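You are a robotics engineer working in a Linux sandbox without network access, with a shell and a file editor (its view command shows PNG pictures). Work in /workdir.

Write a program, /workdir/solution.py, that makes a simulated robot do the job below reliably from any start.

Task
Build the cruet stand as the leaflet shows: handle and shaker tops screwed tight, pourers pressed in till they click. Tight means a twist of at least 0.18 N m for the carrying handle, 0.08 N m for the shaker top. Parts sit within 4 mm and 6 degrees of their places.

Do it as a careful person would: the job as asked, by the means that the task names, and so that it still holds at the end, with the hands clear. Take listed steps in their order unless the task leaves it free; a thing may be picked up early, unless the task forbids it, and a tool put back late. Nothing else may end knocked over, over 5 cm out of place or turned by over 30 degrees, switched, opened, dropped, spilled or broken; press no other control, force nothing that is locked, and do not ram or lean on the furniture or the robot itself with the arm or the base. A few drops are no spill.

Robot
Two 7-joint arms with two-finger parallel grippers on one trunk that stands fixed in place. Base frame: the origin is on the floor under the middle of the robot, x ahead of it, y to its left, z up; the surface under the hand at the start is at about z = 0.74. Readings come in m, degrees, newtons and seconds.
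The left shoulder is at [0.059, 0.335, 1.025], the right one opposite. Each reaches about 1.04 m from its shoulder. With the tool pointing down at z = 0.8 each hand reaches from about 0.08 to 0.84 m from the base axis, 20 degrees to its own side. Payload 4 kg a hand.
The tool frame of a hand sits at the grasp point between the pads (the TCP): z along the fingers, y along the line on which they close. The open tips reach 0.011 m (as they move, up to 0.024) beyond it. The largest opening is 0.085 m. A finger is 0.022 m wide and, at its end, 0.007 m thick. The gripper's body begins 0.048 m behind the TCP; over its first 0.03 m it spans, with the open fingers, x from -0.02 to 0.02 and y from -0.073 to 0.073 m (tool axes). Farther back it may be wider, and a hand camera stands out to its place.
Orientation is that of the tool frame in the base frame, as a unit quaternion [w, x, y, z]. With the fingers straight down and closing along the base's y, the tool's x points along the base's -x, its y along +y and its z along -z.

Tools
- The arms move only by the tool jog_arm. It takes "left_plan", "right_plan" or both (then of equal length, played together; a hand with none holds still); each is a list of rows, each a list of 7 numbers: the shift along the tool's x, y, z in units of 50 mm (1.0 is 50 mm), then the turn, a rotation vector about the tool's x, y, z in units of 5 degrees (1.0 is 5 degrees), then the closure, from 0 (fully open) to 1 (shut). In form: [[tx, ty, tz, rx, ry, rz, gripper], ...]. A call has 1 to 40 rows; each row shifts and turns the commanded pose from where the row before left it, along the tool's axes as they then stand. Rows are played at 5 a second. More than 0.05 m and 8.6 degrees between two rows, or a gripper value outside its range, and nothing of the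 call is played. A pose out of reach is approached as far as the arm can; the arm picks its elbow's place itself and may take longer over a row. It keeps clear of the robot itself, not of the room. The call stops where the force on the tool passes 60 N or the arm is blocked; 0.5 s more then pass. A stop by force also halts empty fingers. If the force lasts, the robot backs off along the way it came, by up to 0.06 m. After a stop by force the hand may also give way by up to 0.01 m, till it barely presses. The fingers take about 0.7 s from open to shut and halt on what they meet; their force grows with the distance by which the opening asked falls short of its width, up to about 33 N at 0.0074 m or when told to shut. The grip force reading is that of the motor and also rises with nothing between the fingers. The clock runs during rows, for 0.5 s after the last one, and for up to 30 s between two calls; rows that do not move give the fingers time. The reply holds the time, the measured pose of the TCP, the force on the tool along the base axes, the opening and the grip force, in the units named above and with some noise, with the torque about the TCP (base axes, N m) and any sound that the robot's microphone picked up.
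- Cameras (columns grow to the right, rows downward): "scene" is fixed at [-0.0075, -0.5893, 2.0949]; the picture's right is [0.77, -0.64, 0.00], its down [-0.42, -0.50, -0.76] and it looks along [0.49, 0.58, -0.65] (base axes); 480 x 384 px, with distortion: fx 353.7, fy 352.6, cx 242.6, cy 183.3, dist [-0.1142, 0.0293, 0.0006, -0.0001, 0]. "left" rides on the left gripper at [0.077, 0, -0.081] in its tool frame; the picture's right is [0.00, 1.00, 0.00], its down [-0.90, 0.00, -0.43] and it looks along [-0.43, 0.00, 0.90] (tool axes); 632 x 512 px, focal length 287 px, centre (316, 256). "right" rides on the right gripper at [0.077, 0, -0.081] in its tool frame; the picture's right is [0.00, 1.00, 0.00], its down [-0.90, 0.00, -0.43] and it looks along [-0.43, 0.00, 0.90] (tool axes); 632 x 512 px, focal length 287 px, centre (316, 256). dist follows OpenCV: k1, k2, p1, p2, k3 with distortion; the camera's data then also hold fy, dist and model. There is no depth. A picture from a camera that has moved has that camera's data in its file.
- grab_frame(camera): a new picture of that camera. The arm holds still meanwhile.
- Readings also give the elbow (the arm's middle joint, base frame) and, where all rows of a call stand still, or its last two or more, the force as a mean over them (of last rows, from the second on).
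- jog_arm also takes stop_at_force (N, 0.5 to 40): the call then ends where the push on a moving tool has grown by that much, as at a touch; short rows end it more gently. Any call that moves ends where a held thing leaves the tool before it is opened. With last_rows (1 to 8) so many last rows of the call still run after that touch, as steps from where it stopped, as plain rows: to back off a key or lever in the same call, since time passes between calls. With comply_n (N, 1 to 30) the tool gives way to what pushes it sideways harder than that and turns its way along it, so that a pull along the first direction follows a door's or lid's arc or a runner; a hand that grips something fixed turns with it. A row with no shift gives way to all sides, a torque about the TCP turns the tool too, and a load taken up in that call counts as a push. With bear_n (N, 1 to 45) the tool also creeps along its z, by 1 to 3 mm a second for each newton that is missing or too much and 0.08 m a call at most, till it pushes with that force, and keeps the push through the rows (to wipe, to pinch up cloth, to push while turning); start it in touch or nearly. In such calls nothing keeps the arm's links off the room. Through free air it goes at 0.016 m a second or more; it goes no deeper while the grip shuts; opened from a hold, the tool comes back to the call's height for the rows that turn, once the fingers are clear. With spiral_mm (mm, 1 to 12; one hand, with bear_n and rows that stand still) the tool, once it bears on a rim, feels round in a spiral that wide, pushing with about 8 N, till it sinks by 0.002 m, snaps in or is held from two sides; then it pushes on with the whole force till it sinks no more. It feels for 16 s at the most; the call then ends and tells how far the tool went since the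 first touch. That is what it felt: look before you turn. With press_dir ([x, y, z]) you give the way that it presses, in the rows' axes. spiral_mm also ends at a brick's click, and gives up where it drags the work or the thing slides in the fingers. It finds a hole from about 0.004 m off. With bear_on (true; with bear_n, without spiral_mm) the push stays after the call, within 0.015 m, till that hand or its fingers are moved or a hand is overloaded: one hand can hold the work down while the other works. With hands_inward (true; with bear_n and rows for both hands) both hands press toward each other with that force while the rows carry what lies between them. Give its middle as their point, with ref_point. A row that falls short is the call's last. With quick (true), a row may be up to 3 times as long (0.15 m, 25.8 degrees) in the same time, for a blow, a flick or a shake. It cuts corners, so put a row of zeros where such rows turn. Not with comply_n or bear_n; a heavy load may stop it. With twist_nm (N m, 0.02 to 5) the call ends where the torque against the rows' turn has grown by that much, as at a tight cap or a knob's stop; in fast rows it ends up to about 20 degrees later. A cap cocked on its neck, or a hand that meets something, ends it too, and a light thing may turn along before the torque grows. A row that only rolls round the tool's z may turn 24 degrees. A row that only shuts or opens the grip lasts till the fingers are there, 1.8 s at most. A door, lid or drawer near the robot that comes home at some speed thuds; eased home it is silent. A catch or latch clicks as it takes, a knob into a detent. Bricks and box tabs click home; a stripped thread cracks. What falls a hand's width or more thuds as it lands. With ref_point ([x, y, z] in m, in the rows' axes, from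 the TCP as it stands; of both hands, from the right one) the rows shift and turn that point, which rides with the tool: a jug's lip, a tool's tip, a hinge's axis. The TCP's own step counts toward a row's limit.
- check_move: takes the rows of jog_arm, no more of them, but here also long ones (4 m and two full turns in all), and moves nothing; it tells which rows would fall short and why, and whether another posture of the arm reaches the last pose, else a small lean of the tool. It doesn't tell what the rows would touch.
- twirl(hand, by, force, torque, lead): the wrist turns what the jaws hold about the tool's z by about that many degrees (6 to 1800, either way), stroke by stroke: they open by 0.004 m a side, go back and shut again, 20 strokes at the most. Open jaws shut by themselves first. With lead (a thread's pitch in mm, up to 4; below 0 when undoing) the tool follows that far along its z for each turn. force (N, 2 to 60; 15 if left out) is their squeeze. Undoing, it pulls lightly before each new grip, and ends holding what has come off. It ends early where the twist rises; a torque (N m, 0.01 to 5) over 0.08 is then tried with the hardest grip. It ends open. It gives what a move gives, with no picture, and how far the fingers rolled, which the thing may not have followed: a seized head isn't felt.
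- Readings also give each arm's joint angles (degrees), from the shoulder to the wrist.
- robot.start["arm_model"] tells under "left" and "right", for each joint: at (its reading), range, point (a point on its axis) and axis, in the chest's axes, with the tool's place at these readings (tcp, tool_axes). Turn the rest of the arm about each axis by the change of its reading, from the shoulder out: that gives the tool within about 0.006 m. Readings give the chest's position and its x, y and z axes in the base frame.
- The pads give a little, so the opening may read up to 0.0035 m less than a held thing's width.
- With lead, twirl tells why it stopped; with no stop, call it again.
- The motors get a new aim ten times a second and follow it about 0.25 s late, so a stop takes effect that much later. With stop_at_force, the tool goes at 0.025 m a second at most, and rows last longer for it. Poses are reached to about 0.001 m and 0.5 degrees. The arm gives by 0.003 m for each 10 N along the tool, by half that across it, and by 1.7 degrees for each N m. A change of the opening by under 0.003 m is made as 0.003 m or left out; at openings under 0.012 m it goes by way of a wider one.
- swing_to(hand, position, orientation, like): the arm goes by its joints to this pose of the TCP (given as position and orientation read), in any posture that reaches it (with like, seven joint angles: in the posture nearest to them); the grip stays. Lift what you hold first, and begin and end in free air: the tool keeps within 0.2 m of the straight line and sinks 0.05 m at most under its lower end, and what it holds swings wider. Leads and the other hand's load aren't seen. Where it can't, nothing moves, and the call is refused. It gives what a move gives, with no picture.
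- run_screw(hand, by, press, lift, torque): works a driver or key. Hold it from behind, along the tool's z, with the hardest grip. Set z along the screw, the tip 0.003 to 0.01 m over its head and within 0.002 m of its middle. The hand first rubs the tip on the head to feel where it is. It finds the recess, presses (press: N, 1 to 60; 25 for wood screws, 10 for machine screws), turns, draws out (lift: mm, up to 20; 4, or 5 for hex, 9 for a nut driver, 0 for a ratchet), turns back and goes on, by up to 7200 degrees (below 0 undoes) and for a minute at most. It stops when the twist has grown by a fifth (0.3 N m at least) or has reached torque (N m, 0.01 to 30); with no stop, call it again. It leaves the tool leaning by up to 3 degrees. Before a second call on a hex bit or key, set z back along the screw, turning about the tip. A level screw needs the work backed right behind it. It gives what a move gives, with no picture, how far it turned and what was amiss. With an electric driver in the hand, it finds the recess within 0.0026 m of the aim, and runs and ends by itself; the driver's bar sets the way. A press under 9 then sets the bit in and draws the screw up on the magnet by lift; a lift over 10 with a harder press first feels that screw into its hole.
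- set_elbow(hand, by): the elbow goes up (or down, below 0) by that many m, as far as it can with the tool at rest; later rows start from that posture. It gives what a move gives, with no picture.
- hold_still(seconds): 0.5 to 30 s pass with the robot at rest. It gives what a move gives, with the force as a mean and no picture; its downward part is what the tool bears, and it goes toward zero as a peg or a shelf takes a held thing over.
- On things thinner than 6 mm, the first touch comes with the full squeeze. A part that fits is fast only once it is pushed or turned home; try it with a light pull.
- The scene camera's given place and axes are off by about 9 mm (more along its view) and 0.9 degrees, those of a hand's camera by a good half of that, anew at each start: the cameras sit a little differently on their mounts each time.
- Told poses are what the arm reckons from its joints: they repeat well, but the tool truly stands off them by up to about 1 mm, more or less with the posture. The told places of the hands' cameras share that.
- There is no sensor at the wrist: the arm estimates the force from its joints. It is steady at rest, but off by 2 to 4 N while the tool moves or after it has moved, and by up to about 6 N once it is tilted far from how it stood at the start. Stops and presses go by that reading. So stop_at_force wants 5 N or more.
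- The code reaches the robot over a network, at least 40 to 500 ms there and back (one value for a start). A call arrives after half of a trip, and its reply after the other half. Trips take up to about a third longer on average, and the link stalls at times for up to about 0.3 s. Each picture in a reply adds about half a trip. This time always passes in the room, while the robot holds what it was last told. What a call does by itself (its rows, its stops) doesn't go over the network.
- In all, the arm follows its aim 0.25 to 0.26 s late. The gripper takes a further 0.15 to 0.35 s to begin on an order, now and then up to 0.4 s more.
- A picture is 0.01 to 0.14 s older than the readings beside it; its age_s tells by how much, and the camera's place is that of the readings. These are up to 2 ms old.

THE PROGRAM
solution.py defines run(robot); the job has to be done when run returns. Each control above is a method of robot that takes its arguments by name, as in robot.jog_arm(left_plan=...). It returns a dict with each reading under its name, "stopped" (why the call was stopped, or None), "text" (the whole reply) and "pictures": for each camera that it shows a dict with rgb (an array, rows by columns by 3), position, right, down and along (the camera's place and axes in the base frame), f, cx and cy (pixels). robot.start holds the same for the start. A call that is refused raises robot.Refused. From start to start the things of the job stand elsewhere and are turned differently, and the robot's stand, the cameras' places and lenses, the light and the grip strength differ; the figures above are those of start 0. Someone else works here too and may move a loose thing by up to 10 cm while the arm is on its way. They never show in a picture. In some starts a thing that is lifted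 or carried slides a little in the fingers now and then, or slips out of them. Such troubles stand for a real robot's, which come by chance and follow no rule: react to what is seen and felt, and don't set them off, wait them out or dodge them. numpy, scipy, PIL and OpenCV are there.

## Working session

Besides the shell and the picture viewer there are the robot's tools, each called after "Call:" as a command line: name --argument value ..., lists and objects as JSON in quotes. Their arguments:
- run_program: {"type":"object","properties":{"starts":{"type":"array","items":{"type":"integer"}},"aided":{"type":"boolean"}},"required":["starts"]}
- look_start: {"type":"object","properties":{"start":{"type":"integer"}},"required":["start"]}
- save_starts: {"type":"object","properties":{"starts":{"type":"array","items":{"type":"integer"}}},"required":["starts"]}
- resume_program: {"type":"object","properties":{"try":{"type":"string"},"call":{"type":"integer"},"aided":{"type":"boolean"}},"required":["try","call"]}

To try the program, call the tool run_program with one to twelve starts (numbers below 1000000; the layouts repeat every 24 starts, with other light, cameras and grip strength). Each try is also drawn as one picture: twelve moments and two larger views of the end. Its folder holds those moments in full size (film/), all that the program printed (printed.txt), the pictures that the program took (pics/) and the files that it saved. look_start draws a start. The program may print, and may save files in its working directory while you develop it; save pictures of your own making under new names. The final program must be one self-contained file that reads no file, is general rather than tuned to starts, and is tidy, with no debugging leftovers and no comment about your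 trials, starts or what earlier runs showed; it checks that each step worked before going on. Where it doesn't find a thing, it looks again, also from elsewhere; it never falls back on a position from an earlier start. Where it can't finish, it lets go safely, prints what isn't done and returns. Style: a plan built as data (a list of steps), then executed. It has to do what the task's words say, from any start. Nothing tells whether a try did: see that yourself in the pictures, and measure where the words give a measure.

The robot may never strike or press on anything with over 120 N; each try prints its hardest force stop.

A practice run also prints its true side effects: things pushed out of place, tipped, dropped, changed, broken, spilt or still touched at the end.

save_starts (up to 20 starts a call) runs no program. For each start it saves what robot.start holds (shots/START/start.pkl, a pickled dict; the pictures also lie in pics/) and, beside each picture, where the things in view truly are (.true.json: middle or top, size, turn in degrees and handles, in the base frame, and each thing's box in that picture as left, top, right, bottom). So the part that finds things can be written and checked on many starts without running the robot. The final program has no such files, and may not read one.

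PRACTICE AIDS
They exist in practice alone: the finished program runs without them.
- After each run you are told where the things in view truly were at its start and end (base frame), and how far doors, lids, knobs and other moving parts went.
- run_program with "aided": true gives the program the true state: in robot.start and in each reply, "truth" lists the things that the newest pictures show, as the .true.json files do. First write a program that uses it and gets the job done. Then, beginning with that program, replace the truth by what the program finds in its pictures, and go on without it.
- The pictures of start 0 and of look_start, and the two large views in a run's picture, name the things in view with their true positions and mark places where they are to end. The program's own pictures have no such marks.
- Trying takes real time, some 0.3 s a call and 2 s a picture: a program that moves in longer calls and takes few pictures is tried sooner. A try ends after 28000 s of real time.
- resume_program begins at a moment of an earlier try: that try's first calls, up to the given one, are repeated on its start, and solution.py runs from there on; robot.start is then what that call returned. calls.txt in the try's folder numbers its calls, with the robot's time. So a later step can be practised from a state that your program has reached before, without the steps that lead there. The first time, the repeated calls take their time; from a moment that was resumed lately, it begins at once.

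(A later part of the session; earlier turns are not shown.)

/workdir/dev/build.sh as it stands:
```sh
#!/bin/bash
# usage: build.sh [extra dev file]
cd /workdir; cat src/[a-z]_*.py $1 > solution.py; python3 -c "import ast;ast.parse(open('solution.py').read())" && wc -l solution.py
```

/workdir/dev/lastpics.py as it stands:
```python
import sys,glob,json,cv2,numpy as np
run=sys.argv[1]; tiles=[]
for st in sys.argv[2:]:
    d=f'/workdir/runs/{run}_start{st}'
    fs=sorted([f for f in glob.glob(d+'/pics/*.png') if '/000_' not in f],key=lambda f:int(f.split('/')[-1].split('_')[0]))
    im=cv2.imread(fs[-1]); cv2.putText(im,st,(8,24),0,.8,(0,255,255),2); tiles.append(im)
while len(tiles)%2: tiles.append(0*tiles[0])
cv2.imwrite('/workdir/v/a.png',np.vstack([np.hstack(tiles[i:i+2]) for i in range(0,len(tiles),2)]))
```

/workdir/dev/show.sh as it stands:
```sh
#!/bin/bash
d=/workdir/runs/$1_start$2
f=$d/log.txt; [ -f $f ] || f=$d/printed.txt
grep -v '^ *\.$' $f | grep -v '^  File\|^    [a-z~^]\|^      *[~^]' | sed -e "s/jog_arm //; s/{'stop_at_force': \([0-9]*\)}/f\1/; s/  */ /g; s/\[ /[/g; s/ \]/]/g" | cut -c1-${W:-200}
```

Call:
run_program --starts '[120,123,129,130,131,132,133,134,135,136,137,138]'

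```text
start 120: the program ran to its end; ended at 1502 s after 868 calls; force stops 0; side effects: none; picture: runs/033_start120/film.png
truly, at the start (base frame, m): cruet stand middle [0.636, 0.026, 0.774], turned 74.0 degrees; holed rail middle [0.643, 0.249, 0.774], turned -68.0 degrees; green oil cruet middle [0.781, -0.24, 0.806], turned -88.0 degrees; brown vinegar cruet middle [0.778, -0.15, 0.806], turned -88.0 degrees; white salt shaker middle [0.691, -0.278, 0.783], turned -126.0 degrees; black pepper shaker middle [0.691, -0.144, 0.783], turned 117.0 degrees; blue toothpick pot middle [0.701, -0.198, 0.783], turned -88.0 degrees; carrying handle middle [0.744, 0.239, 0.772], turned -144.0 degrees; pourer middle [0.723, 0.346, 0.772], turned -68.0 degrees; pourer middle [0.745, 0.29, 0.772], turned -68.0 degrees; shaker top middle [0.629, -0.186, 0.758], turned -118.0 degrees; shaker top middle [0.605, -0.125, 0.758], turned 74.0 degrees; red napkin middle [0.468, -0.727, 0.768], its own corners [[0.447, -0.697, 0.741], [0.466, -0.851, 0.741], [0.564, -0.663, 0.767], [0.482, -0.578, 0.749]], 21% lying open; blue saucer middle [0.62, -0.55, 0.758], turned -90.0 degrees
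truly, at the end (base frame, m): cruet stand middle [0.42, 0.002, 0.774], turned 178.0 degrees; holed rail middle [0.42, 0.002, 0.788], turned 178.0 degrees; green oil cruet middle [0.466, -0.025, 0.812], turned 65.0 degrees; brown vinegar cruet middle [0.371, -0.023, 0.812], turned -96.0 degrees; white salt shaker middle [0.472, 0.034, 0.789], turned -108.0 degrees; black pepper shaker middle [0.368, 0.039, 0.789], turned -127.0 degrees; blue toothpick pot middle [0.421, 0.039, 0.789], turned 121.0 degrees; carrying handle middle [0.419, -0.024, 0.855], turned -65.0 degrees; pourer middle [0.466, -0.025, 0.882], turned -144.0 degrees; pourer middle [0.371, -0.023, 0.882], turned -144.0 degrees; shaker top middle [0.368, 0.039, 0.823], turned 42.0 degrees; shaker top middle [0.472, 0.034, 0.823], turned -148.0 degrees; blue saucer middle [0.62, -0.55, 0.758], turned -90.0 degrees
vinegar cruet: it slipped from the fingers
The cruet stand is built.

start 123: the program ran to its end; ended at 2051 s after 923 calls; force stops 0; side effects: none; picture: runs/033_start123/film.png
truly, at the start (base frame, m): cruet stand middle [0.638, 0.072, 0.774], turned 13.0 degrees; holed rail middle [0.594, 0.28, 0.774], turned -91.0 degrees; green oil cruet middle [0.474, -0.223, 0.762], turned -88.0 degrees; brown vinegar cruet middle [0.773, -0.118, 0.806], turned 174.0 degrees; white salt shaker middle [0.672, -0.342, 0.756], turned 7.0 degrees; black pepper shaker middle [0.584, -0.105, 0.783], turned 85.0 degrees; blue toothpick pot middle [0.724, -0.227, 0.783], turned -44.0 degrees; carrying handle middle [0.712, 0.24, 0.771], turned 130.0 degrees; pourer middle [0.705, 0.34, 0.772], turned -90.0 degrees; pourer middle [0.705, 0.28, 0.772], turned -90.0 degrees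; shaker top middle [0.61, -0.176, 0.758], turned 60.0 degrees; shaker top middle [0.67, -0.105, 0.758], turned -26.0 degrees; white cruet board middle [0.666, -0.189, 0.745], turned -87.0 degrees; red drying board middle [0.65, 0.28, 0.756], turned -90.0 degrees
truly, at the end (base frame, m): cruet stand middle [0.419, 0.0, 0.774], turned -180.0 degrees; holed rail middle [0.42, 0.0, 0.788], turned -179.0 degrees; green oil cruet middle [0.469, -0.026, 0.812], turned 172.0 degrees; brown vinegar cruet middle [0.373, -0.027, 0.812], turned 176.0 degrees; white salt shaker middle [0.472, 0.035, 0.789], turned -72.0 degrees; black pepper shaker middle [0.368, 0.034, 0.789], turned -142.0 degrees; blue toothpick pot middle [0.42, 0.037, 0.789], turned 167.0 degrees; carrying handle middle [0.419, -0.026, 0.855], turned 51.0 degrees; pourer middle [0.373, -0.027, 0.882], turned -14.0 degrees; pourer middle [0.469, -0.026, 0.882], turned -167.0 degrees; shaker top middle [0.472, 0.035, 0.823], turned 133.0 degrees; shaker top middle [0.368, 0.034, 0.823], turned 77.0 degrees; blue saucer middle [0.57, -0.55, 0.758], turned -90.0 degrees; white cruet board middle [0.666, -0.189, 0.745], turned -87.0 degrees
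truly, parts that move: cake box lid turns from 90 (shut) to 0 (open) degrees: 0 at the start, 0 to 0 on the way, 0 at the end; cake box left lid wing turns from 90 (shut) to 0 (open) degrees: 0 at the start, 0 to 0 on the way, 0 at the end; cake box lid flap turns from 90 (shut) to 0 (open) degrees: 0 at the start, 0 to 0 on the way, 0 at the end
The cruet stand is built.

start 129: the program ran to its end; ended at 1614 s after 953 calls; force stops 0; side effects: none; picture: runs/033_start129/film.png
truly, at the start (base frame, m): cruet stand middle [0.601, -0.067, 0.774], turned 45.0 degrees; holed rail middle [0.595, 0.18, 0.774], turned -90.0 degrees; green oil cruet middle [0.747, -0.341, 0.806], turned 72.0 degrees; brown vinegar cruet middle [0.753, -0.253, 0.806], turned 72.0 degrees; white salt shaker middle [0.618, -0.439, 0.756], turned 179.0 degrees; black pepper shaker middle [0.669, -0.202, 0.783], turned 12.0 degrees; blue toothpick pot middle [0.565, -0.333, 0.783], turned -75.0 degrees; carrying handle middle [0.71, 0.185, 0.772], turned -112.0 degrees; pourer middle [0.705, 0.24, 0.772], turned -90.0 degrees; pourer middle [0.582, 0.075, 0.75], turned 81.0 degrees; shaker top middle [0.658, -0.35, 0.758], turned 97.0 degrees; shaker top middle [0.602, -0.241, 0.758], turned -107.0 degrees; white cruet board middle [0.65, -0.3, 0.745], turned -90.0 degrees; red drying board middle [0.65, 0.18, 0.756], turned -90.0 degrees; blue saucer middle [0.57, -0.65, 0.758], turned -90.0 degrees; glass holder middle [0.69, -0.647, 0.775], turned -90.0 degrees
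truly, at the end (base frame, m): cruet stand middle [0.419, 0.0, 0.774], turned 180.0 degrees; holed rail middle [0.419, 0.0, 0.788], turned 180.0 degrees; green oil cruet middle [0.468, -0.027, 0.812], turned 71.0 degrees; brown vinegar cruet middle [0.371, -0.027, 0.812], turned 74.0 degrees; white salt shaker middle [0.47, 0.035, 0.789], turned 124.0 degrees; black pepper shaker middle [0.368, 0.032, 0.789], turned 101.0 degrees; blue toothpick pot middle [0.419, 0.037, 0.789], turned -31.0 degrees; carrying handle middle [0.419, -0.026, 0.855], turned -104.0 degrees; pourer middle [0.468, -0.027, 0.882], turned -138.0 degrees; pourer middle [0.371, -0.027, 0.882], turned 122.0 degrees; shaker top middle [0.368, 0.032, 0.823], turned -135.0 degrees; shaker top middle [0.47, 0.035, 0.823], turned 7.0 degrees; white cruet board middle [0.65, -0.3, 0.745], turned -90.0 degrees
truly, parts that move: cake box back wall turns from 90 (shut) to 0 (open) degrees: -0 at the start, -0 to -0 on the way, -0 at the end; cake box lid turns from 90 (shut) to 0 (open) degrees: 0 at the start, 0 to 0 on the way, 0 at the end; cake box left lid wing turns from 90 (shut) to 0 (open) degrees: 0 at the start, 0 to 0 on the way, 0 at the end; cake box right lid wing turns from 90 (shut) to 0 (open) degrees: 0 at the start, 0 to 0 on the way, 0 at the end; cake box lid flap turns from 90 (shut) to 0 (open) degrees: 0 at the start, 0 to 0 on the way, 0 at the end
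The cruet stand is built.

start 130: the program ran to its end; ended at 1647 s after 961 calls; force stops 0; side effects: none; picture: runs/033_start130/film.png
truly, at the start (base frame, m): cruet stand middle [0.639, -0.02, 0.774], turned -79.0 degrees; holed rail middle [0.57, 0.215, 0.774], turned -87.0 degrees; green oil cruet middle [0.795, -0.319, 0.762], turned 90.0 degrees; brown vinegar cruet middle [0.717, -0.236, 0.806], turned -146.0 degrees; white salt shaker middle [0.5, -0.221, 0.783], turned -127.0 degrees; black pepper shaker middle [0.703, -0.118, 0.762], turned 2.0 degrees; blue toothpick pot middle [0.592, -0.184, 0.783], turned -85.0 degrees; carrying handle middle [0.686, 0.125, 0.764], turned -155.0 degrees; pourer middle [0.677, 0.28, 0.772], turned -87.0 degrees; pourer middle [0.68, 0.22, 0.772], turned -87.0 degrees; shaker top middle [0.598, -0.231, 0.758], turned -111.0 degrees; shaker top middle [0.525, -0.29, 0.758], turned -90.0 degrees; red drying board middle [0.625, 0.217, 0.756], turned -87.0 degrees; white cruet board middle [0.6, -0.25, 0.745], turned -90.0 degrees; cruet stand leaflet middle [0.877, 0.075, 0.873], turned -90.0 degrees
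truly, at the end (base frame, m): cruet stand middle [0.419, 0.0, 0.774], turned 178.0 degrees; holed rail middle [0.418, 0.0, 0.788], turned 178.0 degrees; green oil cruet middle [0.465, -0.027, 0.812], turned 99.0 degrees; brown vinegar cruet middle [0.37, -0.024, 0.812], turned -82.0 degrees; white salt shaker middle [0.472, 0.032, 0.789], turned -21.0 degrees; black pepper shaker middle [0.368, 0.036, 0.789], turned -126.0 degrees; blue toothpick pot middle [0.42, 0.034, 0.789], turned -86.0 degrees; carrying handle middle [0.418, -0.026, 0.855], turned -70.0 degrees; pourer middle [0.465, -0.027, 0.882], turned -152.0 degrees; pourer middle [0.37, -0.024, 0.882], turned -162.0 degrees; shaker top middle [0.368, 0.036, 0.823], turned 19.0 degrees; shaker top middle [0.472, 0.032, 0.823], turned 2.0 degrees; white cruet board middle [0.6, -0.25, 0.745], turned -90.0 degrees; blue saucer middle [0.52, -0.6, 0.758], turned -90.0 degrees; glass holder middle [0.64, -0.597, 0.775], turned -90.0 degrees
handle: it slipped from the fingers
The cruet stand is built.

start 131: the program ran to its end; ended at 1807 s after 999 calls; force stops 0; side effects: none; picture: runs/033_start131/film.png
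truly, at the start (base frame, m): cruet stand middle [0.651, -0.009, 0.774], turned 163.0 degrees; holed rail middle [0.589, 0.234, 0.774], turned -89.0 degrees; green oil cruet middle [0.69, -0.429, 0.762], turned -5.0 degrees; brown vinegar cruet middle [0.788, -0.074, 0.763], turned -2.0 degrees; white salt shaker middle [0.744, -0.218, 0.783], turned -112.0 degrees; black pepper shaker middle [0.686, -0.178, 0.783], turned -165.0 degrees; blue toothpick pot middle [0.667, -0.232, 0.783], turned -8.0 degrees; carrying handle middle [0.721, 0.174, 0.772], turned 24.0 degrees; pourer middle [0.576, 0.111, 0.75], turned -110.0 degrees; shaker top middle [0.612, -0.21, 0.758], turned 32.0 degrees; shaker top middle [0.575, -0.29, 0.758], turned -90.0 degrees; white cruet board middle [0.65, -0.25, 0.745], turned -90.0 degrees; red drying board middle [0.644, 0.235, 0.756], turned -89.0 degrees; blue saucer middle [0.57, -0.6, 0.758], turned -90.0 degrees; glass holder middle [0.69, -0.597, 0.775], turned -90.0 degrees; white serving board middle [0.665, -0.6, 0.745], turned -90.0 degrees
truly, at the end (base frame, m): cruet stand middle [0.422, -0.001, 0.774], turned 178.0 degrees; holed rail middle [0.421, 0.0, 0.788], turned 178.0 degrees; green oil cruet middle [0.467, -0.028, 0.812], turned -57.0 degrees; brown vinegar cruet middle [0.373, -0.025, 0.812], turned 70.0 degrees; white salt shaker middle [0.474, 0.032, 0.789], turned -65.0 degrees; black pepper shaker middle [0.369, 0.036, 0.789], turned -72.0 degrees; blue toothpick pot middle [0.424, 0.036, 0.789], turned 173.0 degrees; carrying handle middle [0.421, -0.027, 0.855], turned 80.0 degrees; pourer middle [0.467, -0.028, 0.882], turned -92.0 degrees; pourer middle [0.373, -0.025, 0.882], turned 27.0 degrees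; shaker top middle [0.369, 0.036, 0.823], turned 80.0 degrees; shaker top middle [0.474, 0.032, 0.823], turned 61.0 degrees; white cruet board middle [0.65, -0.25, 0.745], turned -90.0 degrees; blue saucer middle [0.57, -0.6, 0.758], turned -90.0 degrees
truly, parts that move: cake box lid turns from 90 (shut) to 0 (open) degrees: 0 at the start, 0 to 0 on the way, 0 at the end; cake box left lid wing turns from 90 (shut) to 0 (open) degrees: 0 at the start, 0 to 0 on the way, 0 at the end; cake box right lid wing turns from 90 (shut) to 0 (open) degrees: 0 at the start, 0 to 0 on the way, 0 at the end; cake box lid flap turns from 90 (shut) to 0 (open) degrees: 0 at the start, 0 to 0 on the way, 0 at the end
The cruet stand is built.

start 132: the program ran to its end; ended at 1649 s after 935 calls; force stops 0; side effects: none; picture: runs/033_start132/film.png
truly, at the start (base frame, m): cruet stand middle [0.65, -0.02, 0.774], turned -91.0 degrees; holed rail middle [0.645, 0.23, 0.774], turned -90.0 degrees; green oil cruet middle [0.895, -0.348, 0.762], turned -94.0 degrees; brown vinegar cruet middle [0.778, -0.205, 0.806], turned -90.0 degrees; white salt shaker middle [0.7, -0.315, 0.783], turned -90.0 degrees; black pepper shaker middle [0.719, -0.191, 0.783], turned -129.0 degrees; blue toothpick pot middle [0.677, -0.248, 0.783], turned -123.0 degrees; carrying handle middle [0.743, 0.201, 0.772], turned -107.0 degrees; pourer middle [0.755, 0.29, 0.772], turned -90.0 degrees; pourer middle [0.559, 0.104, 0.75], turned 58.0 degrees; shaker top middle [0.649, -0.166, 0.758], turned 134.0 degrees; shaker top middle [0.64, -0.301, 0.758], turned 175.0 degrees; red drying board middle [0.7, 0.23, 0.756], turned -90.0 degrees; white cruet board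 middle [0.7, -0.25, 0.745], turned -90.0 degrees; blue saucer middle [0.62, -0.6, 0.758], turned -90.0 degrees
truly, at the end (base frame, m): cruet stand middle [0.42, 0.0, 0.774], turned 179.0 degrees; holed rail middle [0.42, 0.001, 0.788], turned 179.0 degrees; green oil cruet middle [0.468, -0.026, 0.812], turned 84.0 degrees; brown vinegar cruet middle [0.372, -0.023, 0.812], turned -99.0 degrees; white salt shaker middle [0.473, 0.034, 0.789], turned 115.0 degrees; black pepper shaker middle [0.367, 0.036, 0.789], turned -37.0 degrees; blue toothpick pot middle [0.421, 0.037, 0.789], turned -154.0 degrees; carrying handle middle [0.42, -0.026, 0.855], turned -74.0 degrees; pourer middle [0.468, -0.026, 0.882], turned -105.0 degrees; pourer middle [0.372, -0.023, 0.882], turned 86.0 degrees; shaker top middle [0.367, 0.036, 0.823], turned -104.0 degrees; shaker top middle [0.473, 0.034, 0.823], turned -71.0 degrees
The cruet stand is built.

start 133: the program ran to its end; ended at 1806 s after 994 calls; force stops 0; side effects: none; picture: runs/033_start133/film.png
truly, at the start (base frame, m): cruet stand middle [0.592, -0.029, 0.774], turned 108.0 degrees; holed rail middle [0.595, 0.23, 0.774], turned -90.0 degrees; green oil cruet middle [0.757, -0.284, 0.806], turned 32.0 degrees; brown vinegar cruet middle [0.767, -0.156, 0.806], turned -64.0 degrees; white salt shaker middle [0.662, -0.32, 0.783], turned 65.0 degrees; black pepper shaker middle [0.682, -0.175, 0.783], turned -149.0 degrees; blue toothpick pot middle [0.624, -0.228, 0.783], turned -148.0 degrees; carrying handle middle [0.686, 0.258, 0.772], turned -100.0 degrees; pourer middle [0.638, 0.119, 0.75], turned 83.0 degrees; pourer middle [0.7, 0.122, 0.75], turned 65.0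 degrees; shaker top middle [0.567, -0.198, 0.758], turned 117.0 degrees; shaker top middle [0.591, -0.295, 0.758], turned -8.0 degrees; white cruet board middle [0.648, -0.252, 0.745], turned -91.0 degrees; red drying board middle [0.65, 0.23, 0.756], turned -90.0 degrees
truly, at the end (base frame, m): cruet stand middle [0.422, 0.0, 0.774], turned 177.0 degrees; holed rail middle [0.422, -0.001, 0.788], turned 177.0 degrees; green oil cruet middle [0.467, -0.031, 0.812], turned 178.0 degrees; brown vinegar cruet middle [0.373, -0.024, 0.812], turned -24.0 degrees; blue toothpick pot middle [0.424, 0.036, 0.789], turned -147.0 degrees; carrying handle middle [0.421, -0.026, 0.855], turned -125.0 degrees; pourer middle [0.467, -0.031, 0.882], turned 89.0 degrees; pourer middle [0.373, -0.024, 0.882], turned -96.0 degrees; shaker top middle [0.476, 0.03, 0.823], turned 153.0 degrees; shaker top middle [0.37, 0.037, 0.823], turned 130.0 degrees; white cruet board middle [0.648, -0.252, 0.745], turned -91.0 degrees; blue saucer middle [0.57, -0.6, 0.758], turned -90.0 degrees
vinegar cruet: it slipped from the fingers
The cruet stand is built.

start 134: the program ran to its end; ended at 1840 s after 1070 calls; force stops 0; side effects: none; picture: runs/033_start134/film.png
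truly, at the start (base frame, m): cruet stand middle [0.69, -0.066, 0.774], turned -138.0 degrees; holed rail middle [0.595, 0.18, 0.774], turned -90.0 degrees; green oil cruet middle [0.74, -0.367, 0.806], turned 46.0 degrees; brown vinegar cruet middle [0.829, -0.326, 0.762], turned 89.0 degrees; white salt shaker middle [0.639, -0.387, 0.783], turned 56.0 degrees; black pepper shaker middle [0.617, -0.206, 0.783], turned 160.0 degrees; blue toothpick pot middle [0.602, -0.281, 0.783], turned 140.0 degrees; carrying handle middle [0.761, 0.07, 0.754], turned -58.0 degrees; pourer middle [0.641, 0.075, 0.75], turned 90.0 degrees; pourer middle [0.705, 0.18, 0.772], turned -90.0 degrees; shaker top middle [0.556, -0.22, 0.758], turned 55.0 degrees; shaker top middle [0.555, -0.341, 0.758], turned -89.0 degrees; red drying board middle [0.65, 0.18, 0.756], turned -90.0 degrees; white cruet board middle [0.63, -0.3, 0.745], turned -89.0 degrees; blue saucer middle [0.57, -0.65, 0.758], turned -90.0 degrees; glass holder middle [0.69, -0.647, 0.775], turned -90.0 degrees
truly, at the end (base frame, m): cruet stand middle [0.42, 0.0, 0.774], turned 178.0 degrees; holed rail middle [0.42, 0.0, 0.788], turned 178.0 degrees; green oil cruet middle [0.468, -0.029, 0.812], turned 17.0 degrees; brown vinegar cruet middle [0.373, -0.025, 0.812], turned -158.0 degrees; white salt shaker middle [0.474, 0.033, 0.789], turned 102.0 degrees; black pepper shaker middle [0.368, 0.036, 0.789], turned -8.0 degrees; blue toothpick pot middle [0.421, 0.037, 0.789], turned -70.0 degrees; carrying handle middle [0.42, -0.026, 0.855], turned 23.0 degrees; pourer middle [0.373, -0.025, 0.882], turned -178.0 degrees; pourer middle [0.468, -0.029, 0.882], turned -120.0 degrees; shaker top middle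 [0.368, 0.036, 0.823], turned 162.0 degrees; shaker top middle [0.474, 0.033, 0.823], turned 2.0 degrees; white cruet board middle [0.63, -0.3, 0.745], turned -89.0 degrees
vinegar cruet: it slipped from the fingers
vinegar pourer: it slipped from the fingers
The cruet stand is built.

start 135: the program ran to its end; ended at 1609 s after 935 calls; force stops 0; side effects: none; picture: runs/033_start135/film.png
truly, at the start (base frame, m): cruet stand middle [0.598, 0.038, 0.774], turned -23.0 degrees; holed rail middle [0.545, 0.28, 0.774], turned -90.0 degrees; green oil cruet middle [0.797, -0.274, 0.762], turned 96.0 degrees; brown vinegar cruet middle [0.678, -0.155, 0.806], turned -90.0 degrees; white salt shaker middle [0.568, -0.294, 0.783], turned 134.0 degrees; black pepper shaker middle [0.618, -0.112, 0.783], turned 5.0 degrees; blue toothpick pot middle [0.638, -0.229, 0.783], turned 1.0 degrees; carrying handle middle [0.651, 0.256, 0.772], turned 69.0 degrees; pourer middle [0.655, 0.34, 0.772], turned -90.0 degrees; pourer middle [0.521, 0.168, 0.75], turned 88.0 degrees; shaker top middle [0.582, -0.226, 0.758], turned -62.0 degrees; shaker top middle [0.513, -0.223, 0.758], turned 169.0 degrees; red drying board middle [0.6, 0.28, 0.756], turned -90.0 degrees; white cruet board middle [0.6, -0.2, 0.745], turned -90.0 degrees; cruet stand leaflet middle [0.866, 0.152, 0.873], turned -93.0 degrees
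truly, at the end (base frame, m): cruet stand middle [0.42, 0.0, 0.774], turned 179.0 degrees; holed rail middle [0.419, 0.0, 0.788], turned 178.0 degrees; green oil cruet middle [0.466, -0.027, 0.812], turned -143.0 degrees; brown vinegar cruet middle [0.37, -0.024, 0.812], turned -80.0 degrees; white salt shaker middle [0.473, 0.033, 0.789], turned -61.0 degrees; blue toothpick pot middle [0.42, 0.036, 0.789], turned 167.0 degrees; carrying handle middle [0.419, -0.026, 0.855], turned 29.0 degrees; pourer middle [0.466, -0.027, 0.882], turned -120.0 degrees; pourer middle [0.37, -0.024, 0.882], turned -6.0 degrees; shaker top middle [0.367, 0.036, 0.823], turned 102.0 degrees; shaker top middle [0.473, 0.033, 0.823], turned -115.0 degrees; blue saucer middle [0.52, -0.55, 0.758], turned -90.0 degrees; white cruet board middle [0.6, -0.2, 0.745], turned -90.0 degrees; glass holder middle [0.64, -0.547, 0.775], turned -90.0 degrees; red drying board middle [0.6, 0.28, 0.756], turned -90.0 degrees; white serving board middle [0.615, -0.55, 0.745], turned -90.0 degrees
The cruet stand is built.

start 136: the program ran to its end; ended at 1777 s after 1029 calls; force stops 0; side effects: none; picture: runs/033_start136/film.png
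truly, at the start (base frame, m): cruet stand middle [0.549, -0.033, 0.774], turned -1.0 degrees; holed rail middle [0.545, 0.23, 0.774], turned -90.0 degrees; green oil cruet middle [0.674, -0.322, 0.806], turned 25.0 degrees; brown vinegar cruet middle [0.693, -0.22, 0.806], turned -68.0 degrees; white salt shaker middle [0.6, -0.315, 0.783], turned -90.0 degrees; black pepper shaker middle [0.627, -0.203, 0.783], turned -117.0 degrees; blue toothpick pot middle [0.508, -0.151, 0.783], turned -179.0 degrees; carrying handle middle [0.678, 0.179, 0.772], turned 150.0 degrees; pourer middle [0.655, 0.29, 0.772], turned -90.0 degrees; pourer middle [0.679, 0.116, 0.75], turned -100.0 degrees; shaker top middle [0.563, -0.21, 0.758], turned -42.0 degrees; shaker top middle [0.541, -0.308, 0.758], turned 92.0 degrees; red drying board middle [0.6, 0.23, 0.756], turned -90.0 degrees; white cruet board middle [0.6, -0.25, 0.745], turned -90.0 degrees; cruet stand leaflet middle [0.865, 0.037, 0.873], turned -92.0 degrees; blue saucer middle [0.52, -0.6, 0.758], turned -90.0 degrees
truly, at the end (base frame, m): cruet stand middle [0.423, 0.0, 0.774], turned 177.0 degrees; holed rail middle [0.422, 0.0, 0.788], turned 177.0 degrees; green oil cruet middle [0.468, -0.028, 0.812], turned -37.0 degrees; brown vinegar cruet middle [0.373, -0.023, 0.812], turned -124.0 degrees; white salt shaker middle [0.475, 0.031, 0.789], turned -46.0 degrees; black pepper shaker middle [0.371, 0.037, 0.789], turned 134.0 degrees; blue toothpick pot middle [0.424, 0.035, 0.789], turned -127.0 degrees; carrying handle middle [0.421, -0.026, 0.855], turned -123.0 degrees; pourer middle [0.468, -0.028, 0.882], turned 48.0 degrees; pourer middle [0.373, -0.023, 0.882], turned -161.0 degrees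; shaker top middle [0.371, 0.037, 0.823], turned 163.0 degrees; white cruet board middle [0.6, -0.25, 0.745], turned -90.0 degrees; blue saucer middle [0.52, -0.6, 0.758], turned -90.0 degrees; red drying board middle [0.6, 0.23, 0.756], turned -90.0 degrees; glass holder middle [0.64, -0.597, 0.775], turned -90.0 degrees
truly, parts that move: cake box back wall turns from 90 (shut) to 0 (open) degrees: -0 at the start, -0 to -0 on the way, -0 at the end; cake box lid turns from 90 (shut) to 0 (open) degrees: 0 at the start, 0 to 0 on the way, 0 at the end; cake box left lid wing turns from 90 (shut) to 0 (open) degrees: 0 at the start, 0 to 0 on the way, 0 at the end; cake box right lid wing turns from 90 (shut) to 0 (open) degrees: 0 at the start, 0 to 0 on the way, 0 at the end; cake box lid flap turns from 90 (shut) to 0 (open) degrees: 0 at the start, 0 to 0 on the way, 0 at the end
oil pourer: it slipped from the fingers
salt top: the fingers did not close on it
The cruet stand is built.

start 137: the program ran to its end; ended at 1591 s after 943 calls; force stops 0; side effects: none; picture: runs/033_start137/film.png
truly, at the start (base frame, m): cruet stand middle [0.642, -0.062, 0.774], turned -142.0 degrees; holed rail middle [0.545, 0.18, 0.774], turned -90.0 degrees; green oil cruet middle [0.703, -0.334, 0.806], turned 161.0 degrees; brown vinegar cruet middle [0.684, -0.217, 0.806], turned -117.0 degrees; white salt shaker middle [0.636, -0.446, 0.756], turned -179.0 degrees; black pepper shaker middle [0.562, -0.347, 0.783], turned 32.0 degrees; blue toothpick pot middle [0.519, -0.277, 0.783], turned 43.0 degrees; carrying handle middle [0.683, 0.133, 0.772], turned -59.0 degrees; pourer middle [0.655, 0.24, 0.772], turned -90.0 degrees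; pourer middle [0.673, 0.068, 0.75], turned 63.0 degrees; shaker top middle [0.514, -0.21, 0.758], turned 156.0 degrees; shaker top middle [0.622, -0.33, 0.758], turned 171.0 degrees; red drying board middle [0.6, 0.18, 0.756], turned -90.0 degrees; white cruet board middle [0.6, -0.3, 0.745], turned -90.0 degrees; cruet stand leaflet middle [0.859, 0.051, 0.873], turned -89.0 degrees
truly, at the end (base frame, m): cruet stand middle [0.382, 0.001, 0.774], turned 177.0 degrees; holed rail middle [0.381, 0.002, 0.788], turned 177.0 degrees; green oil cruet middle [0.426, -0.027, 0.812], turned 165.0 degrees; brown vinegar cruet middle [0.332, -0.022, 0.812], turned -178.0 degrees; white salt shaker middle [0.436, 0.033, 0.789], turned -34.0 degrees; black pepper shaker middle [0.331, 0.038, 0.789], turned 108.0 degrees; blue toothpick pot middle [0.383, 0.037, 0.789], turned 133.0 degrees; carrying handle middle [0.38, -0.025, 0.855], turned -100.0 degrees; pourer middle [0.426, -0.027, 0.882], turned -58.0 degrees; pourer middle [0.332, -0.022, 0.882], turned 131.0 degrees; shaker top middle [0.436, 0.033, 0.823], turned -148.0 degrees; shaker top middle [0.331, 0.038, 0.823], turned -96.0 degrees; white cruet board middle [0.6, -0.3, 0.745], turned -90.0 degrees; blue saucer middle [0.52, -0.65, 0.758], turned -90.0 degrees
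The cruet stand is built.

start 138: the program ran to its end; ended at 1609 s after 1018 calls; force stops 0; side effects: none; picture: runs/033_start138/film.png
truly, at the start (base frame, m): cruet stand middle [0.665, 0.053, 0.774], turned -51.0 degrees; holed rail middle [0.595, 0.28, 0.774], turned -90.0 degrees; green oil cruet middle [0.823, -0.369, 0.762], turned -176.0 degrees; brown vinegar cruet middle [0.766, -0.143, 0.806], turned 47.0 degrees; white salt shaker middle [0.667, -0.281, 0.783], turned -61.0 degrees; black pepper shaker middle [0.65, -0.135, 0.783], turned -90.0 degrees; blue toothpick pot middle [0.571, -0.18, 0.783], turned 128.0 degrees; carrying handle middle [0.717, 0.185, 0.764], turned -88.0 degrees; pourer middle [0.705, 0.34, 0.772], turned -90.0 degrees; pourer middle [0.705, 0.28, 0.772], turned -90.0 degrees; shaker top middle [0.557, -0.12, 0.758], turned -41.0 degrees; shaker top middle [0.575, -0.24, 0.758], turned -90.0 degrees; white cruet board middle [0.65, -0.2, 0.745], turned -90.0 degrees; red drying board middle [0.65, 0.28, 0.756], turned -90.0 degrees; blue saucer middle [0.57, -0.55, 0.758], turned -90.0 degrees
truly, at the end (base frame, m): cruet stand middle [0.419, 0.001, 0.774], turned 178.0 degrees; holed rail middle [0.418, 0.001, 0.788], turned 178.0 degrees; green oil cruet middle [0.466, -0.028, 0.812], turned -37.0 degrees; brown vinegar cruet middle [0.37, -0.024, 0.812], turned 46.0 degrees; white salt shaker middle [0.472, 0.033, 0.789], turned 71.0 degrees; black pepper shaker middle [0.367, 0.036, 0.789], turned 19.0 degrees; blue toothpick pot middle [0.42, 0.035, 0.789], turned -59.0 degrees; carrying handle middle [0.418, -0.025, 0.855], turned 112.0 degrees; pourer middle [0.37, -0.024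, 0.882], turned -90.0 degrees; pourer middle [0.466, -0.028, 0.882], turned -81.0 degrees; shaker top middle [0.472, 0.033, 0.823], turned 61.0 degrees; shaker top middle [0.367, 0.036, 0.823], turned 10.0 degrees; blue saucer middle [0.57, -0.55, 0.758], turned -90.0 degrees; white cruet board middle [0.65, -0.2, 0.745], turned -90.0 degrees
oil cruet: it slipped from the fingers
toothpick pot: it slipped from the fingers
The cruet stand is built.
```

```bash
cd /workdir; python3 dev/lastpics.py 033 133 135 136 138; for s in 120 123 129 130 131 132 133 134 135 136 137 138; do echo "== $s"; W=150 dev/show.sh 033 $s | grep -E "TROUBLE|SEARCH|REFUSED|OBSTACLE|confirm.*False|sits.*False|crack|height|Error" | cut -c1-130 | awk '/height/{h=h" "$NF; next} {print} END{print "heights:" h}'; done
```

```text
== 120
 647 #284 TROUBLE it slipped from the fingers
 648 #285 SEARCH vinegar cruet [778. -149.8 830.3]
heights: 0.5 5.2 0.1 0.2 5.2 0.1 0.0
== 123
heights: -0.2 5.2 0.2 0.3 4.9 0.2 0.3
== 129
 710 #345 confirm pourer [343, 345] False [0.5, 0.46, 0.51, 0.51] moved [0. 0. 0.] 
 710 #345 SEARCH pourer [579.4 58.3 750.5]
heights: -0.0 4.9 -0.0 0.1 5.0 0.3 0.2
== 130
 323 #166 TROUBLE it slipped from the fingers
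 325 #167 SEARCH handle [685.6 125.9 789.7]
heights: -0.1 4.9 -0.3 -0.3 5.2 -0.3 -0.4
== 131
heights: -0.1 5.2 0.2 0.0 4.9 0.1 0.0
== 132
heights: 0.2 5.8 1.0 0.6 5.6 0.9 0.5
== 133
 601 #250 TROUBLE it slipped from the fingers
 601 #250 SEARCH vinegar cruet [766.1 -156.6 922.6]
heights: 0.2 4.8 -0.3 -0.3 4.6 -0.3 -0.2
== 134
 739 #357 TROUBLE it slipped from the fingers
 740 #358 SEARCH vinegar cruet [422.9 237. 892.3]
 996 #513 TROUBLE it slipped from the fingers
 997 #514 SEARCH pourer [410.4 223.4 879.]
heights: 0.1 4.9 -0.0 -0.3 5.0 -0.2 -0.2
== 135
 848 #385 REFUSED swing_to it found no way there; nothing moved
 848 #385 REFUSED swing_to it found no way there; nothing moved
 848 #385 REFUSED swing_to it found no way there; nothing moved
 848 #385 REFUSED swing_to it found no way there; nothing moved
 850 #386 REFUSED swing_to it found no way there; nothing moved
 851 #387 REFUSED swing_to it found no way there; nothing moved
 851 #387 REFUSED swing_to it found no way there; nothing moved
 852 #388 REFUSED swing_to it found no way there; nothing moved
 853 #389 REFUSED swing_to it found no way there; nothing moved
 853 #389 REFUSED swing_to it found no way there; nothing moved
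 853 #389 REFUSED swing_to it found no way there; nothing moved
 855 #390 REFUSED swing_to it found no way there; nothing moved
 856 #391 REFUSED swing_to it found no way there; nothing moved
 856 #391 REFUSED swing_to it found no way there; nothing moved
 857 #392 REFUSED swing_to it found no way there; nothing moved
 858 #393 REFUSED swing_to it found no way there; nothing moved
 858 #393 REFUSED swing_to it found no way there; nothing moved
 858 #393 REFUSED swing_to it found no way there; nothing moved
 858 #393 REFUSED swing_to it found no way there; nothing moved
 860 #394 REFUSED swing_to it found no way there; nothing moved
 861 #395 REFUSED swing_to it found no way there; nothing moved
 861 #395 REFUSED swing_to it found no way there; nothing moved
 862 #396 REFUSED swing_to it found no way there; nothing moved
 863 #397 REFUSED swing_to it found no way there; nothing moved
 863 #397 REFUSED swing_to it found no way there; nothing moved
 863 #397 REFUSED swing_to it found no way there; nothing moved
 864 #398 REFUSED swing_to it found no way there; nothing moved
 865 #399 REFUSED swing_to it found no way there; nothing moved
 865 #399 REFUSED swing_to it found no way there; nothing moved
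 866 #400 REFUSED swing_to it found no way there; nothing moved
heights: 0.2 4.7 -0.3 -0.4 4.7 -0.3 -0.4
== 136
 700 #331 TROUBLE it slipped from the fingers
 700 #331 SEARCH pourer [647.9 254.5 967.9]
1199 #640 TROUBLE the fingers did not close on it
1201 #641 SEARCH top [540.2 -308.2 757.]
heights: -0.2 4.2 -0.7 -0.6 4.3 -0.4 -0.4
== 137
heights: -0.2 4.8 -0.2 -0.2 4.8 -0.1 -0.2
== 138
 623 #284 TROUBLE it slipped from the fingers
 625 #285 SEARCH oil cruet [397.1 -247.8 925.9]
1460 #897 TROUBLE it slipped from the fingers
1462 #898 SEARCH pot [571.1 -179. 913.9]
1519 #930 REFUSED swing_to it found no way there; nothing moved
1519 #930 REFUSED swing_to it found no way there; nothing moved
1519 #930 REFUSED swing_to it found no way there; nothing moved
1519 #930 REFUSED swing_to it found no way there; nothing moved
1520 #931 REFUSED swing_to it found no way there; nothing moved
1520 #932 REFUSED swing_to it found no way there; nothing moved
1520 #932 REFUSED swing_to it found no way there; nothing moved
1521 #933 REFUSED swing_to it found no way there; nothing moved
1522 #934 REFUSED swing_to it found no way there; nothing moved
1522 #934 REFUSED swing_to it found no way there; nothing moved
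1522 #934 REFUSED swing_to it found no way there; nothing moved
1523 #935 REFUSED swing_to it found no way there; nothing moved
1524 #936 REFUSED swing_to it found no way there; nothing moved
1524 #936 REFUSED swing_to it found no way there; nothing moved
1525 #937 REFUSED swing_to it found no way there; nothing moved
1526 #938 REFUSED swing_to it found no way there; nothing moved
1526 #938 REFUSED swing_to it found no way there; nothing moved
1526 #938 REFUSED swing_to it found no way there; nothing moved
1526 #938 REFUSED swing_to it found no way there; nothing moved
1527 #939 REFUSED swing_to it found no way there; nothing moved
1528 #940 REFUSED swing_to it found no way there; nothing moved
1528 #940 REFUSED swing_to it found no way there; nothing moved
1529 #941 REFUSED swing_to it found no way there; nothing moved
1530 #942 REFUSED swing_to it found no way there; nothing moved
1530 #942 REFUSED swing_to it found no way there; nothing moved
1530 #942 REFUSED swing_to it found no way there; nothing moved
1531 #943 REFUSED swing_to it found no way there; nothing moved
1532 #944 REFUSED swing_to it found no way there; nothing moved
1532 #944 REFUSED swing_to it found no way there; nothing moved
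1534 #945 REFUSED swing_to it found no way there; nothing moved
heights: -0.3 4.7 -0.1 -0.6 4.8 -0.4 -0.3
```

View /workdir/v/a.png

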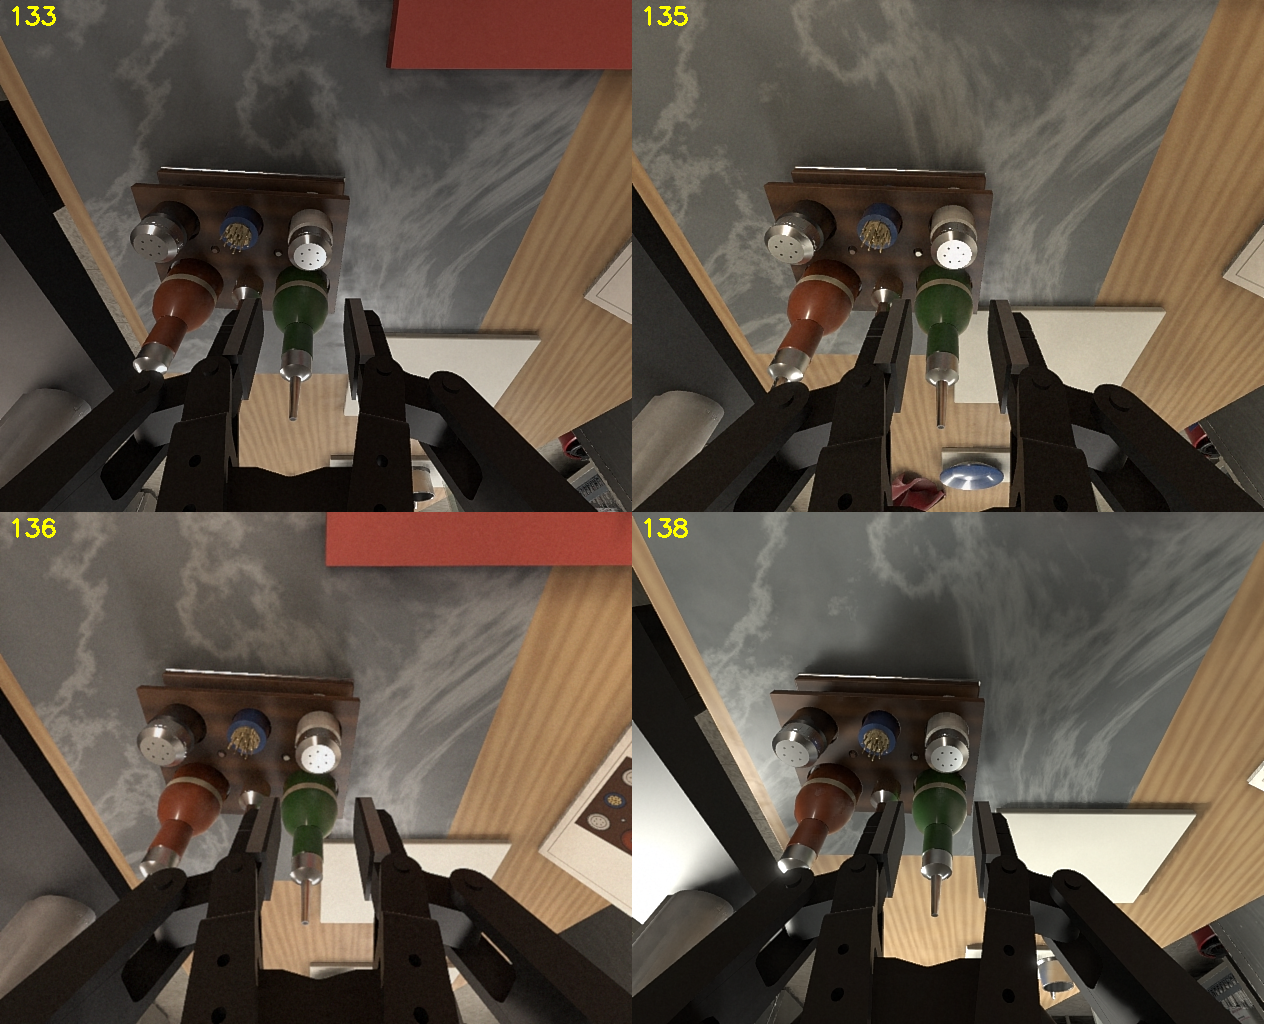

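```bash
cd /workdir; W=170 dev/show.sh 033 135 | grep -v REFUSED | awk '$1>=790 && $1<=900' | head -20; echo; W=170 dev/show.sh 033 138 | grep -v REFUSED | awk '$1>=1455 && $1<=1570' | head -20; echo;  W=170 dev/show.sh 033 136 | awk '$1>=1170 && $1<=1270' | head; sed -n 383,403p runs/033_start135/calls.txt | tr '\n' ';'
```

```text
 799 #359 confirm pourer [357, 359] True [1.03, 1.03, 1.01, 1.01, 1.07, 1.0, 0.48] moved [0.3 -0.4 1.8] 
 799 #359 way pourer left w0/0 a90 lean 5 cost -4.2 -> None [546.6 153. 748.8]
 812 #367 l {'bear_n': 6} [530. 145. 784.6] F [0.5 0.8 6.7] Tz 0.22 w 0.0 
 834 #376 JOINTS [70. 41. 54. 131. 68. -20. 80.] [32. 31. 0. 129. 116. 16. 36.] [487.8 155.2 820.9] [0. 0.5]
 834 #377 confirm pourer [375, 377] True [0.84, 0.83, 0.81, 0.81, 0.76, 0.84, 0.25] moved [-0.4 -2.3 -0.1] 
 834 #377 way pourer left w21/31 a60 lean 30 cost 6.8 -> U [420. -240. 740.]
 845 #384 JOINTS [65. 48. 52. 127. 64. -24. 82.] [30. 37. 0. 125. 127. 16. 29.] [516.9 151.1 792.6] [0. 0.2]
 848 #385 JOINTS [89. 30. 88. 112. 137. -42. 20.] [30. 12. 0. 110. 23. 34. 137.] [517.6 151.5 1004.8] [0. 0.4]
 868 #401 JOINTS [45. 63. 40. 44. 90. -108. -69.] [34. 61. 0. 42. -58. 93. 106.] [432.9 -227.4 1003.6] [0. 0.5]
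 870 #402 JOINTS [46. 78. 39. 49. 88. -100. -51.] [34. 76. 0. 46. -59. 83. 124.] [432.9 -227.4 804.8] [0. 0.5]
 870 #403 in hand pourer 403 [0.65, 1.24] moved [-1.7 -1.7 -1.3] 0 
 870 #403 aim [434.1 -225.9 770.4]
 871 #404 JOINTS [45. 81. 38. 47. 87. -99. -51.] [33. 79. 0. 45. -59. 82. 124.] [434.4 -226.4 777.7] [0. 0.2]
 875 #407 l f6 [434. -226. 769.] F [1.5 -1.2 -2.2] Tz -0.47 w 20.8 TOUCH 
 877 #408 l f6 [434.1 -226.4 769.1] F [2.2 -1.9 -2.] Tz -0.59 w 20.8 TOUCH 
 880 #410 JOINTS [41. 81. 40. 43. 88. -103. -52.] [29. 79. 0. 40. -56. 88. 122.] [470.7 -189.6 799.3] [0. 0.]
 883 #411 JOINTS [38. 63. 38. 33. 90. -113. -76.] [29. 63. 0. 30. -58. 102. 100.] [470.7 -189.4 1049.5] [0. 0.]

1459 #896 r {} [573.3 -181.3 945.5] F [2.1 0.9 1.] Tz 0.18 w 0.0 stopped in row 4 (right hand): the held thing left the tool; the commanded pose is now the measured one 
1459 #896 JOINTS [12. 39. 1. 70. -9. 77. -53.] [12. 39. 0. 69. -9. 77. -54.] [573.3 -181.3 945.5] [0. 0.1]
1460 #897 TROUBLE it slipped from the fingers
1462 #898 STEP set_in toothpick pot cpu 76
1462 #898 SEARCH pot [571.1 -179. 913.9]
1487 #914 found [476.7 -210.4 752.] [-0.7 -0.7 0.]
1507 #921 confirm pot [919, 921] True [1.42, 1.42, 1.31, 1.31, 1.26, 1.42, 1.29] moved [-1. -1.6 2.8] 
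1507 #921 way pot right w28/38 a60 lean 29 cost 5.9 -> U [420. -320. 740.]
1519 #930 JOINTS [-49. 39. -70. 128. -120. -20. -16.] [0. 19. 0. 129. -65. 24. -75.] [468.2 -220.8 889.6] [0. 0.4]
1536 #948 in hand pot 948 [0.72, 1.27] moved [-1. -1.8 -0.9] 0 
1536 #948 aim [428.7 -305. 785.9]
1540 #952 r f6 [429. -304.5 788.7] F [2.2 0.7 0.1] Tz 0.25 w 26.8 TOUCH 
1541 #953 r f6 [429. -304.5 788.7] F [2.4 0.6 0.1] Tz 0.25 w 26.8 TOUCH 
1570 #963 confirm pot [961, 963] True [0.79, 1.32, 1.3] moved [-2.9 -5.2 -0.] 
1570 #963 way pot right w28/33 a10 lean 10 cost 3.3 -> toothpick pot [420.6 35.3 755.5]

1174 #621 r f6 [372.1 36.1 819.] F [0. -0.3 0.8] Tz 0.1 w 32.0 TOUCH 
1176 #622 r f6 [372. 36.1 819.] F [0.1 -0.3 0.6] Tz 0.11 w 32.0 TOUCH 
1180 #627 sits pepper shaker [625, 627] True [1.3, 1.3] 
1180 #627 STEP set_in salt top cpu 76
1191 #634 confirm top [632, 634] True [1.2, 1.2, 1.14, 1.2, 0.88] moved [-0.3 -0.4 0.] 
1191 #634 way top right w30/40 a0 lean 0 cost 1.6 -> salt top [476.1 29.7 819.1]
1199 #640 TROUBLE the fingers did not close on it
1201 #641 STEP set_in salt top cpu 77
1201 #641 SEARCH top [540.2 -308.2 757.]
1232 #657 missing top False [1.05] 
383 842.6 s jog_arm;384 844.6 s jog_arm;385 848.0 s jog_arm;386 849.6 s jog_arm;387 850.6 s jog_arm;388 851.7 s jog_arm;389 852.6 s jog_arm;390 854.6 s jog_arm;391 855.7 s jog_arm;392 857.0 s jog_arm;393 858.0 s jog_arm;394 859.6 s jog_arm;395 860.8 s jog_arm;396 861.9 s jog_arm;397 862.8 s jog_arm;398 864.1 s jog_arm;399 865.1 s jog_arm;400 866.5 s jog_arm;401 867.5 s jog_arm;402 869.6 s jog_arm;403 869.8 s grab_frame;
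```

```bash
cd /workdir; dev/build.sh; python3 dev/lint.py; grep -n -E "open\(|pickle|truth|import |print\(|_say|log\b" solution.py | grep -v "arm.open\|np.log\|def open"; echo; grep -n "#" solution.py | grep -v -- "-----"; echo; tail -36 solution.py; md5sum solution.py; cp solution.py dev/final_candidate.py
```

```text
1835 solution.py
unused local faces eye
0 triple blanks
7:from contextlib import suppress
8:from copy import copy
9:from dataclasses import dataclass, field
10:from functools import cache, cached_property
11:from itertools import combinations, product
13:import cv2
14:import numpy as np
15:from scipy.optimize import least_squares
16:from scipy.spatial.transform import Rotation
247:    """Mean and spread of log brightness, log red/green and log blue/green."""
1800:                print(f"{name}: {trouble}")
1835:    print("Not done: " + ", ".join(undone) if undone else "The cruet stand is built.")

1034:# Where the pads bear: station on the axis, width there, how far the tips reach past it (mm);
1035:# the least and the most that the fingers lean from the axis; and a cost.
1250:# The left hand's poses for a survey (x, y, z, yaw, lean); the right hand mirrors them.
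1255:# For each attempt at a seat: how much better the pictures must show the part slid in the fingers
1256:# than not, and the rings (radius in mm, count) on which the way in is felt for.
1274:        # A refused call, or a fit that breaks down, fails a try at a step like any other trouble.

                print(f"{name}: {trouble}")
            for arm in self.arms:
                with suppress(*self.troubles):
                    self.free_hand(arm)
        return False


PLAN = [
    (Job.survey, "table"),
    (Job.draw_near, "stand"),
    (Job.set_in, "rail"),
    (Job.set_in, "handle"),
    (Job.screw_handle, "handle"),
    (Job.set_in, "oil cruet"),
    (Job.set_in, "vinegar cruet"),
    (Job.set_in, "oil pourer"),
    (Job.press_pourer, "oil pourer"),
    (Job.set_in, "vinegar pourer"),
    (Job.press_pourer, "vinegar pourer"),
    (Job.set_in, "salt shaker"),
    (Job.set_in, "pepper shaker"),
    (Job.set_in, "salt top"),
    (Job.screw_top, "salt top"),
    (Job.set_in, "pepper top"),
    (Job.screw_top, "pepper top"),
    (Job.set_in, "toothpick pot"),
]


def run(robot):
    job, left = Job(robot), list(PLAN)
    while left and job.perform(*left[0]):
        left.pop(0)
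    job.perform(Job.stand_back, "arms")
    undone = [f"{action.__name__.replace('_', ' ')} ({name})" for action, name in left]
    print("Not done: " + ", ".join(undone) if undone else "The cruet stand is built.")
db097f244a83a025c726b0d1184889e6  solution.py
```

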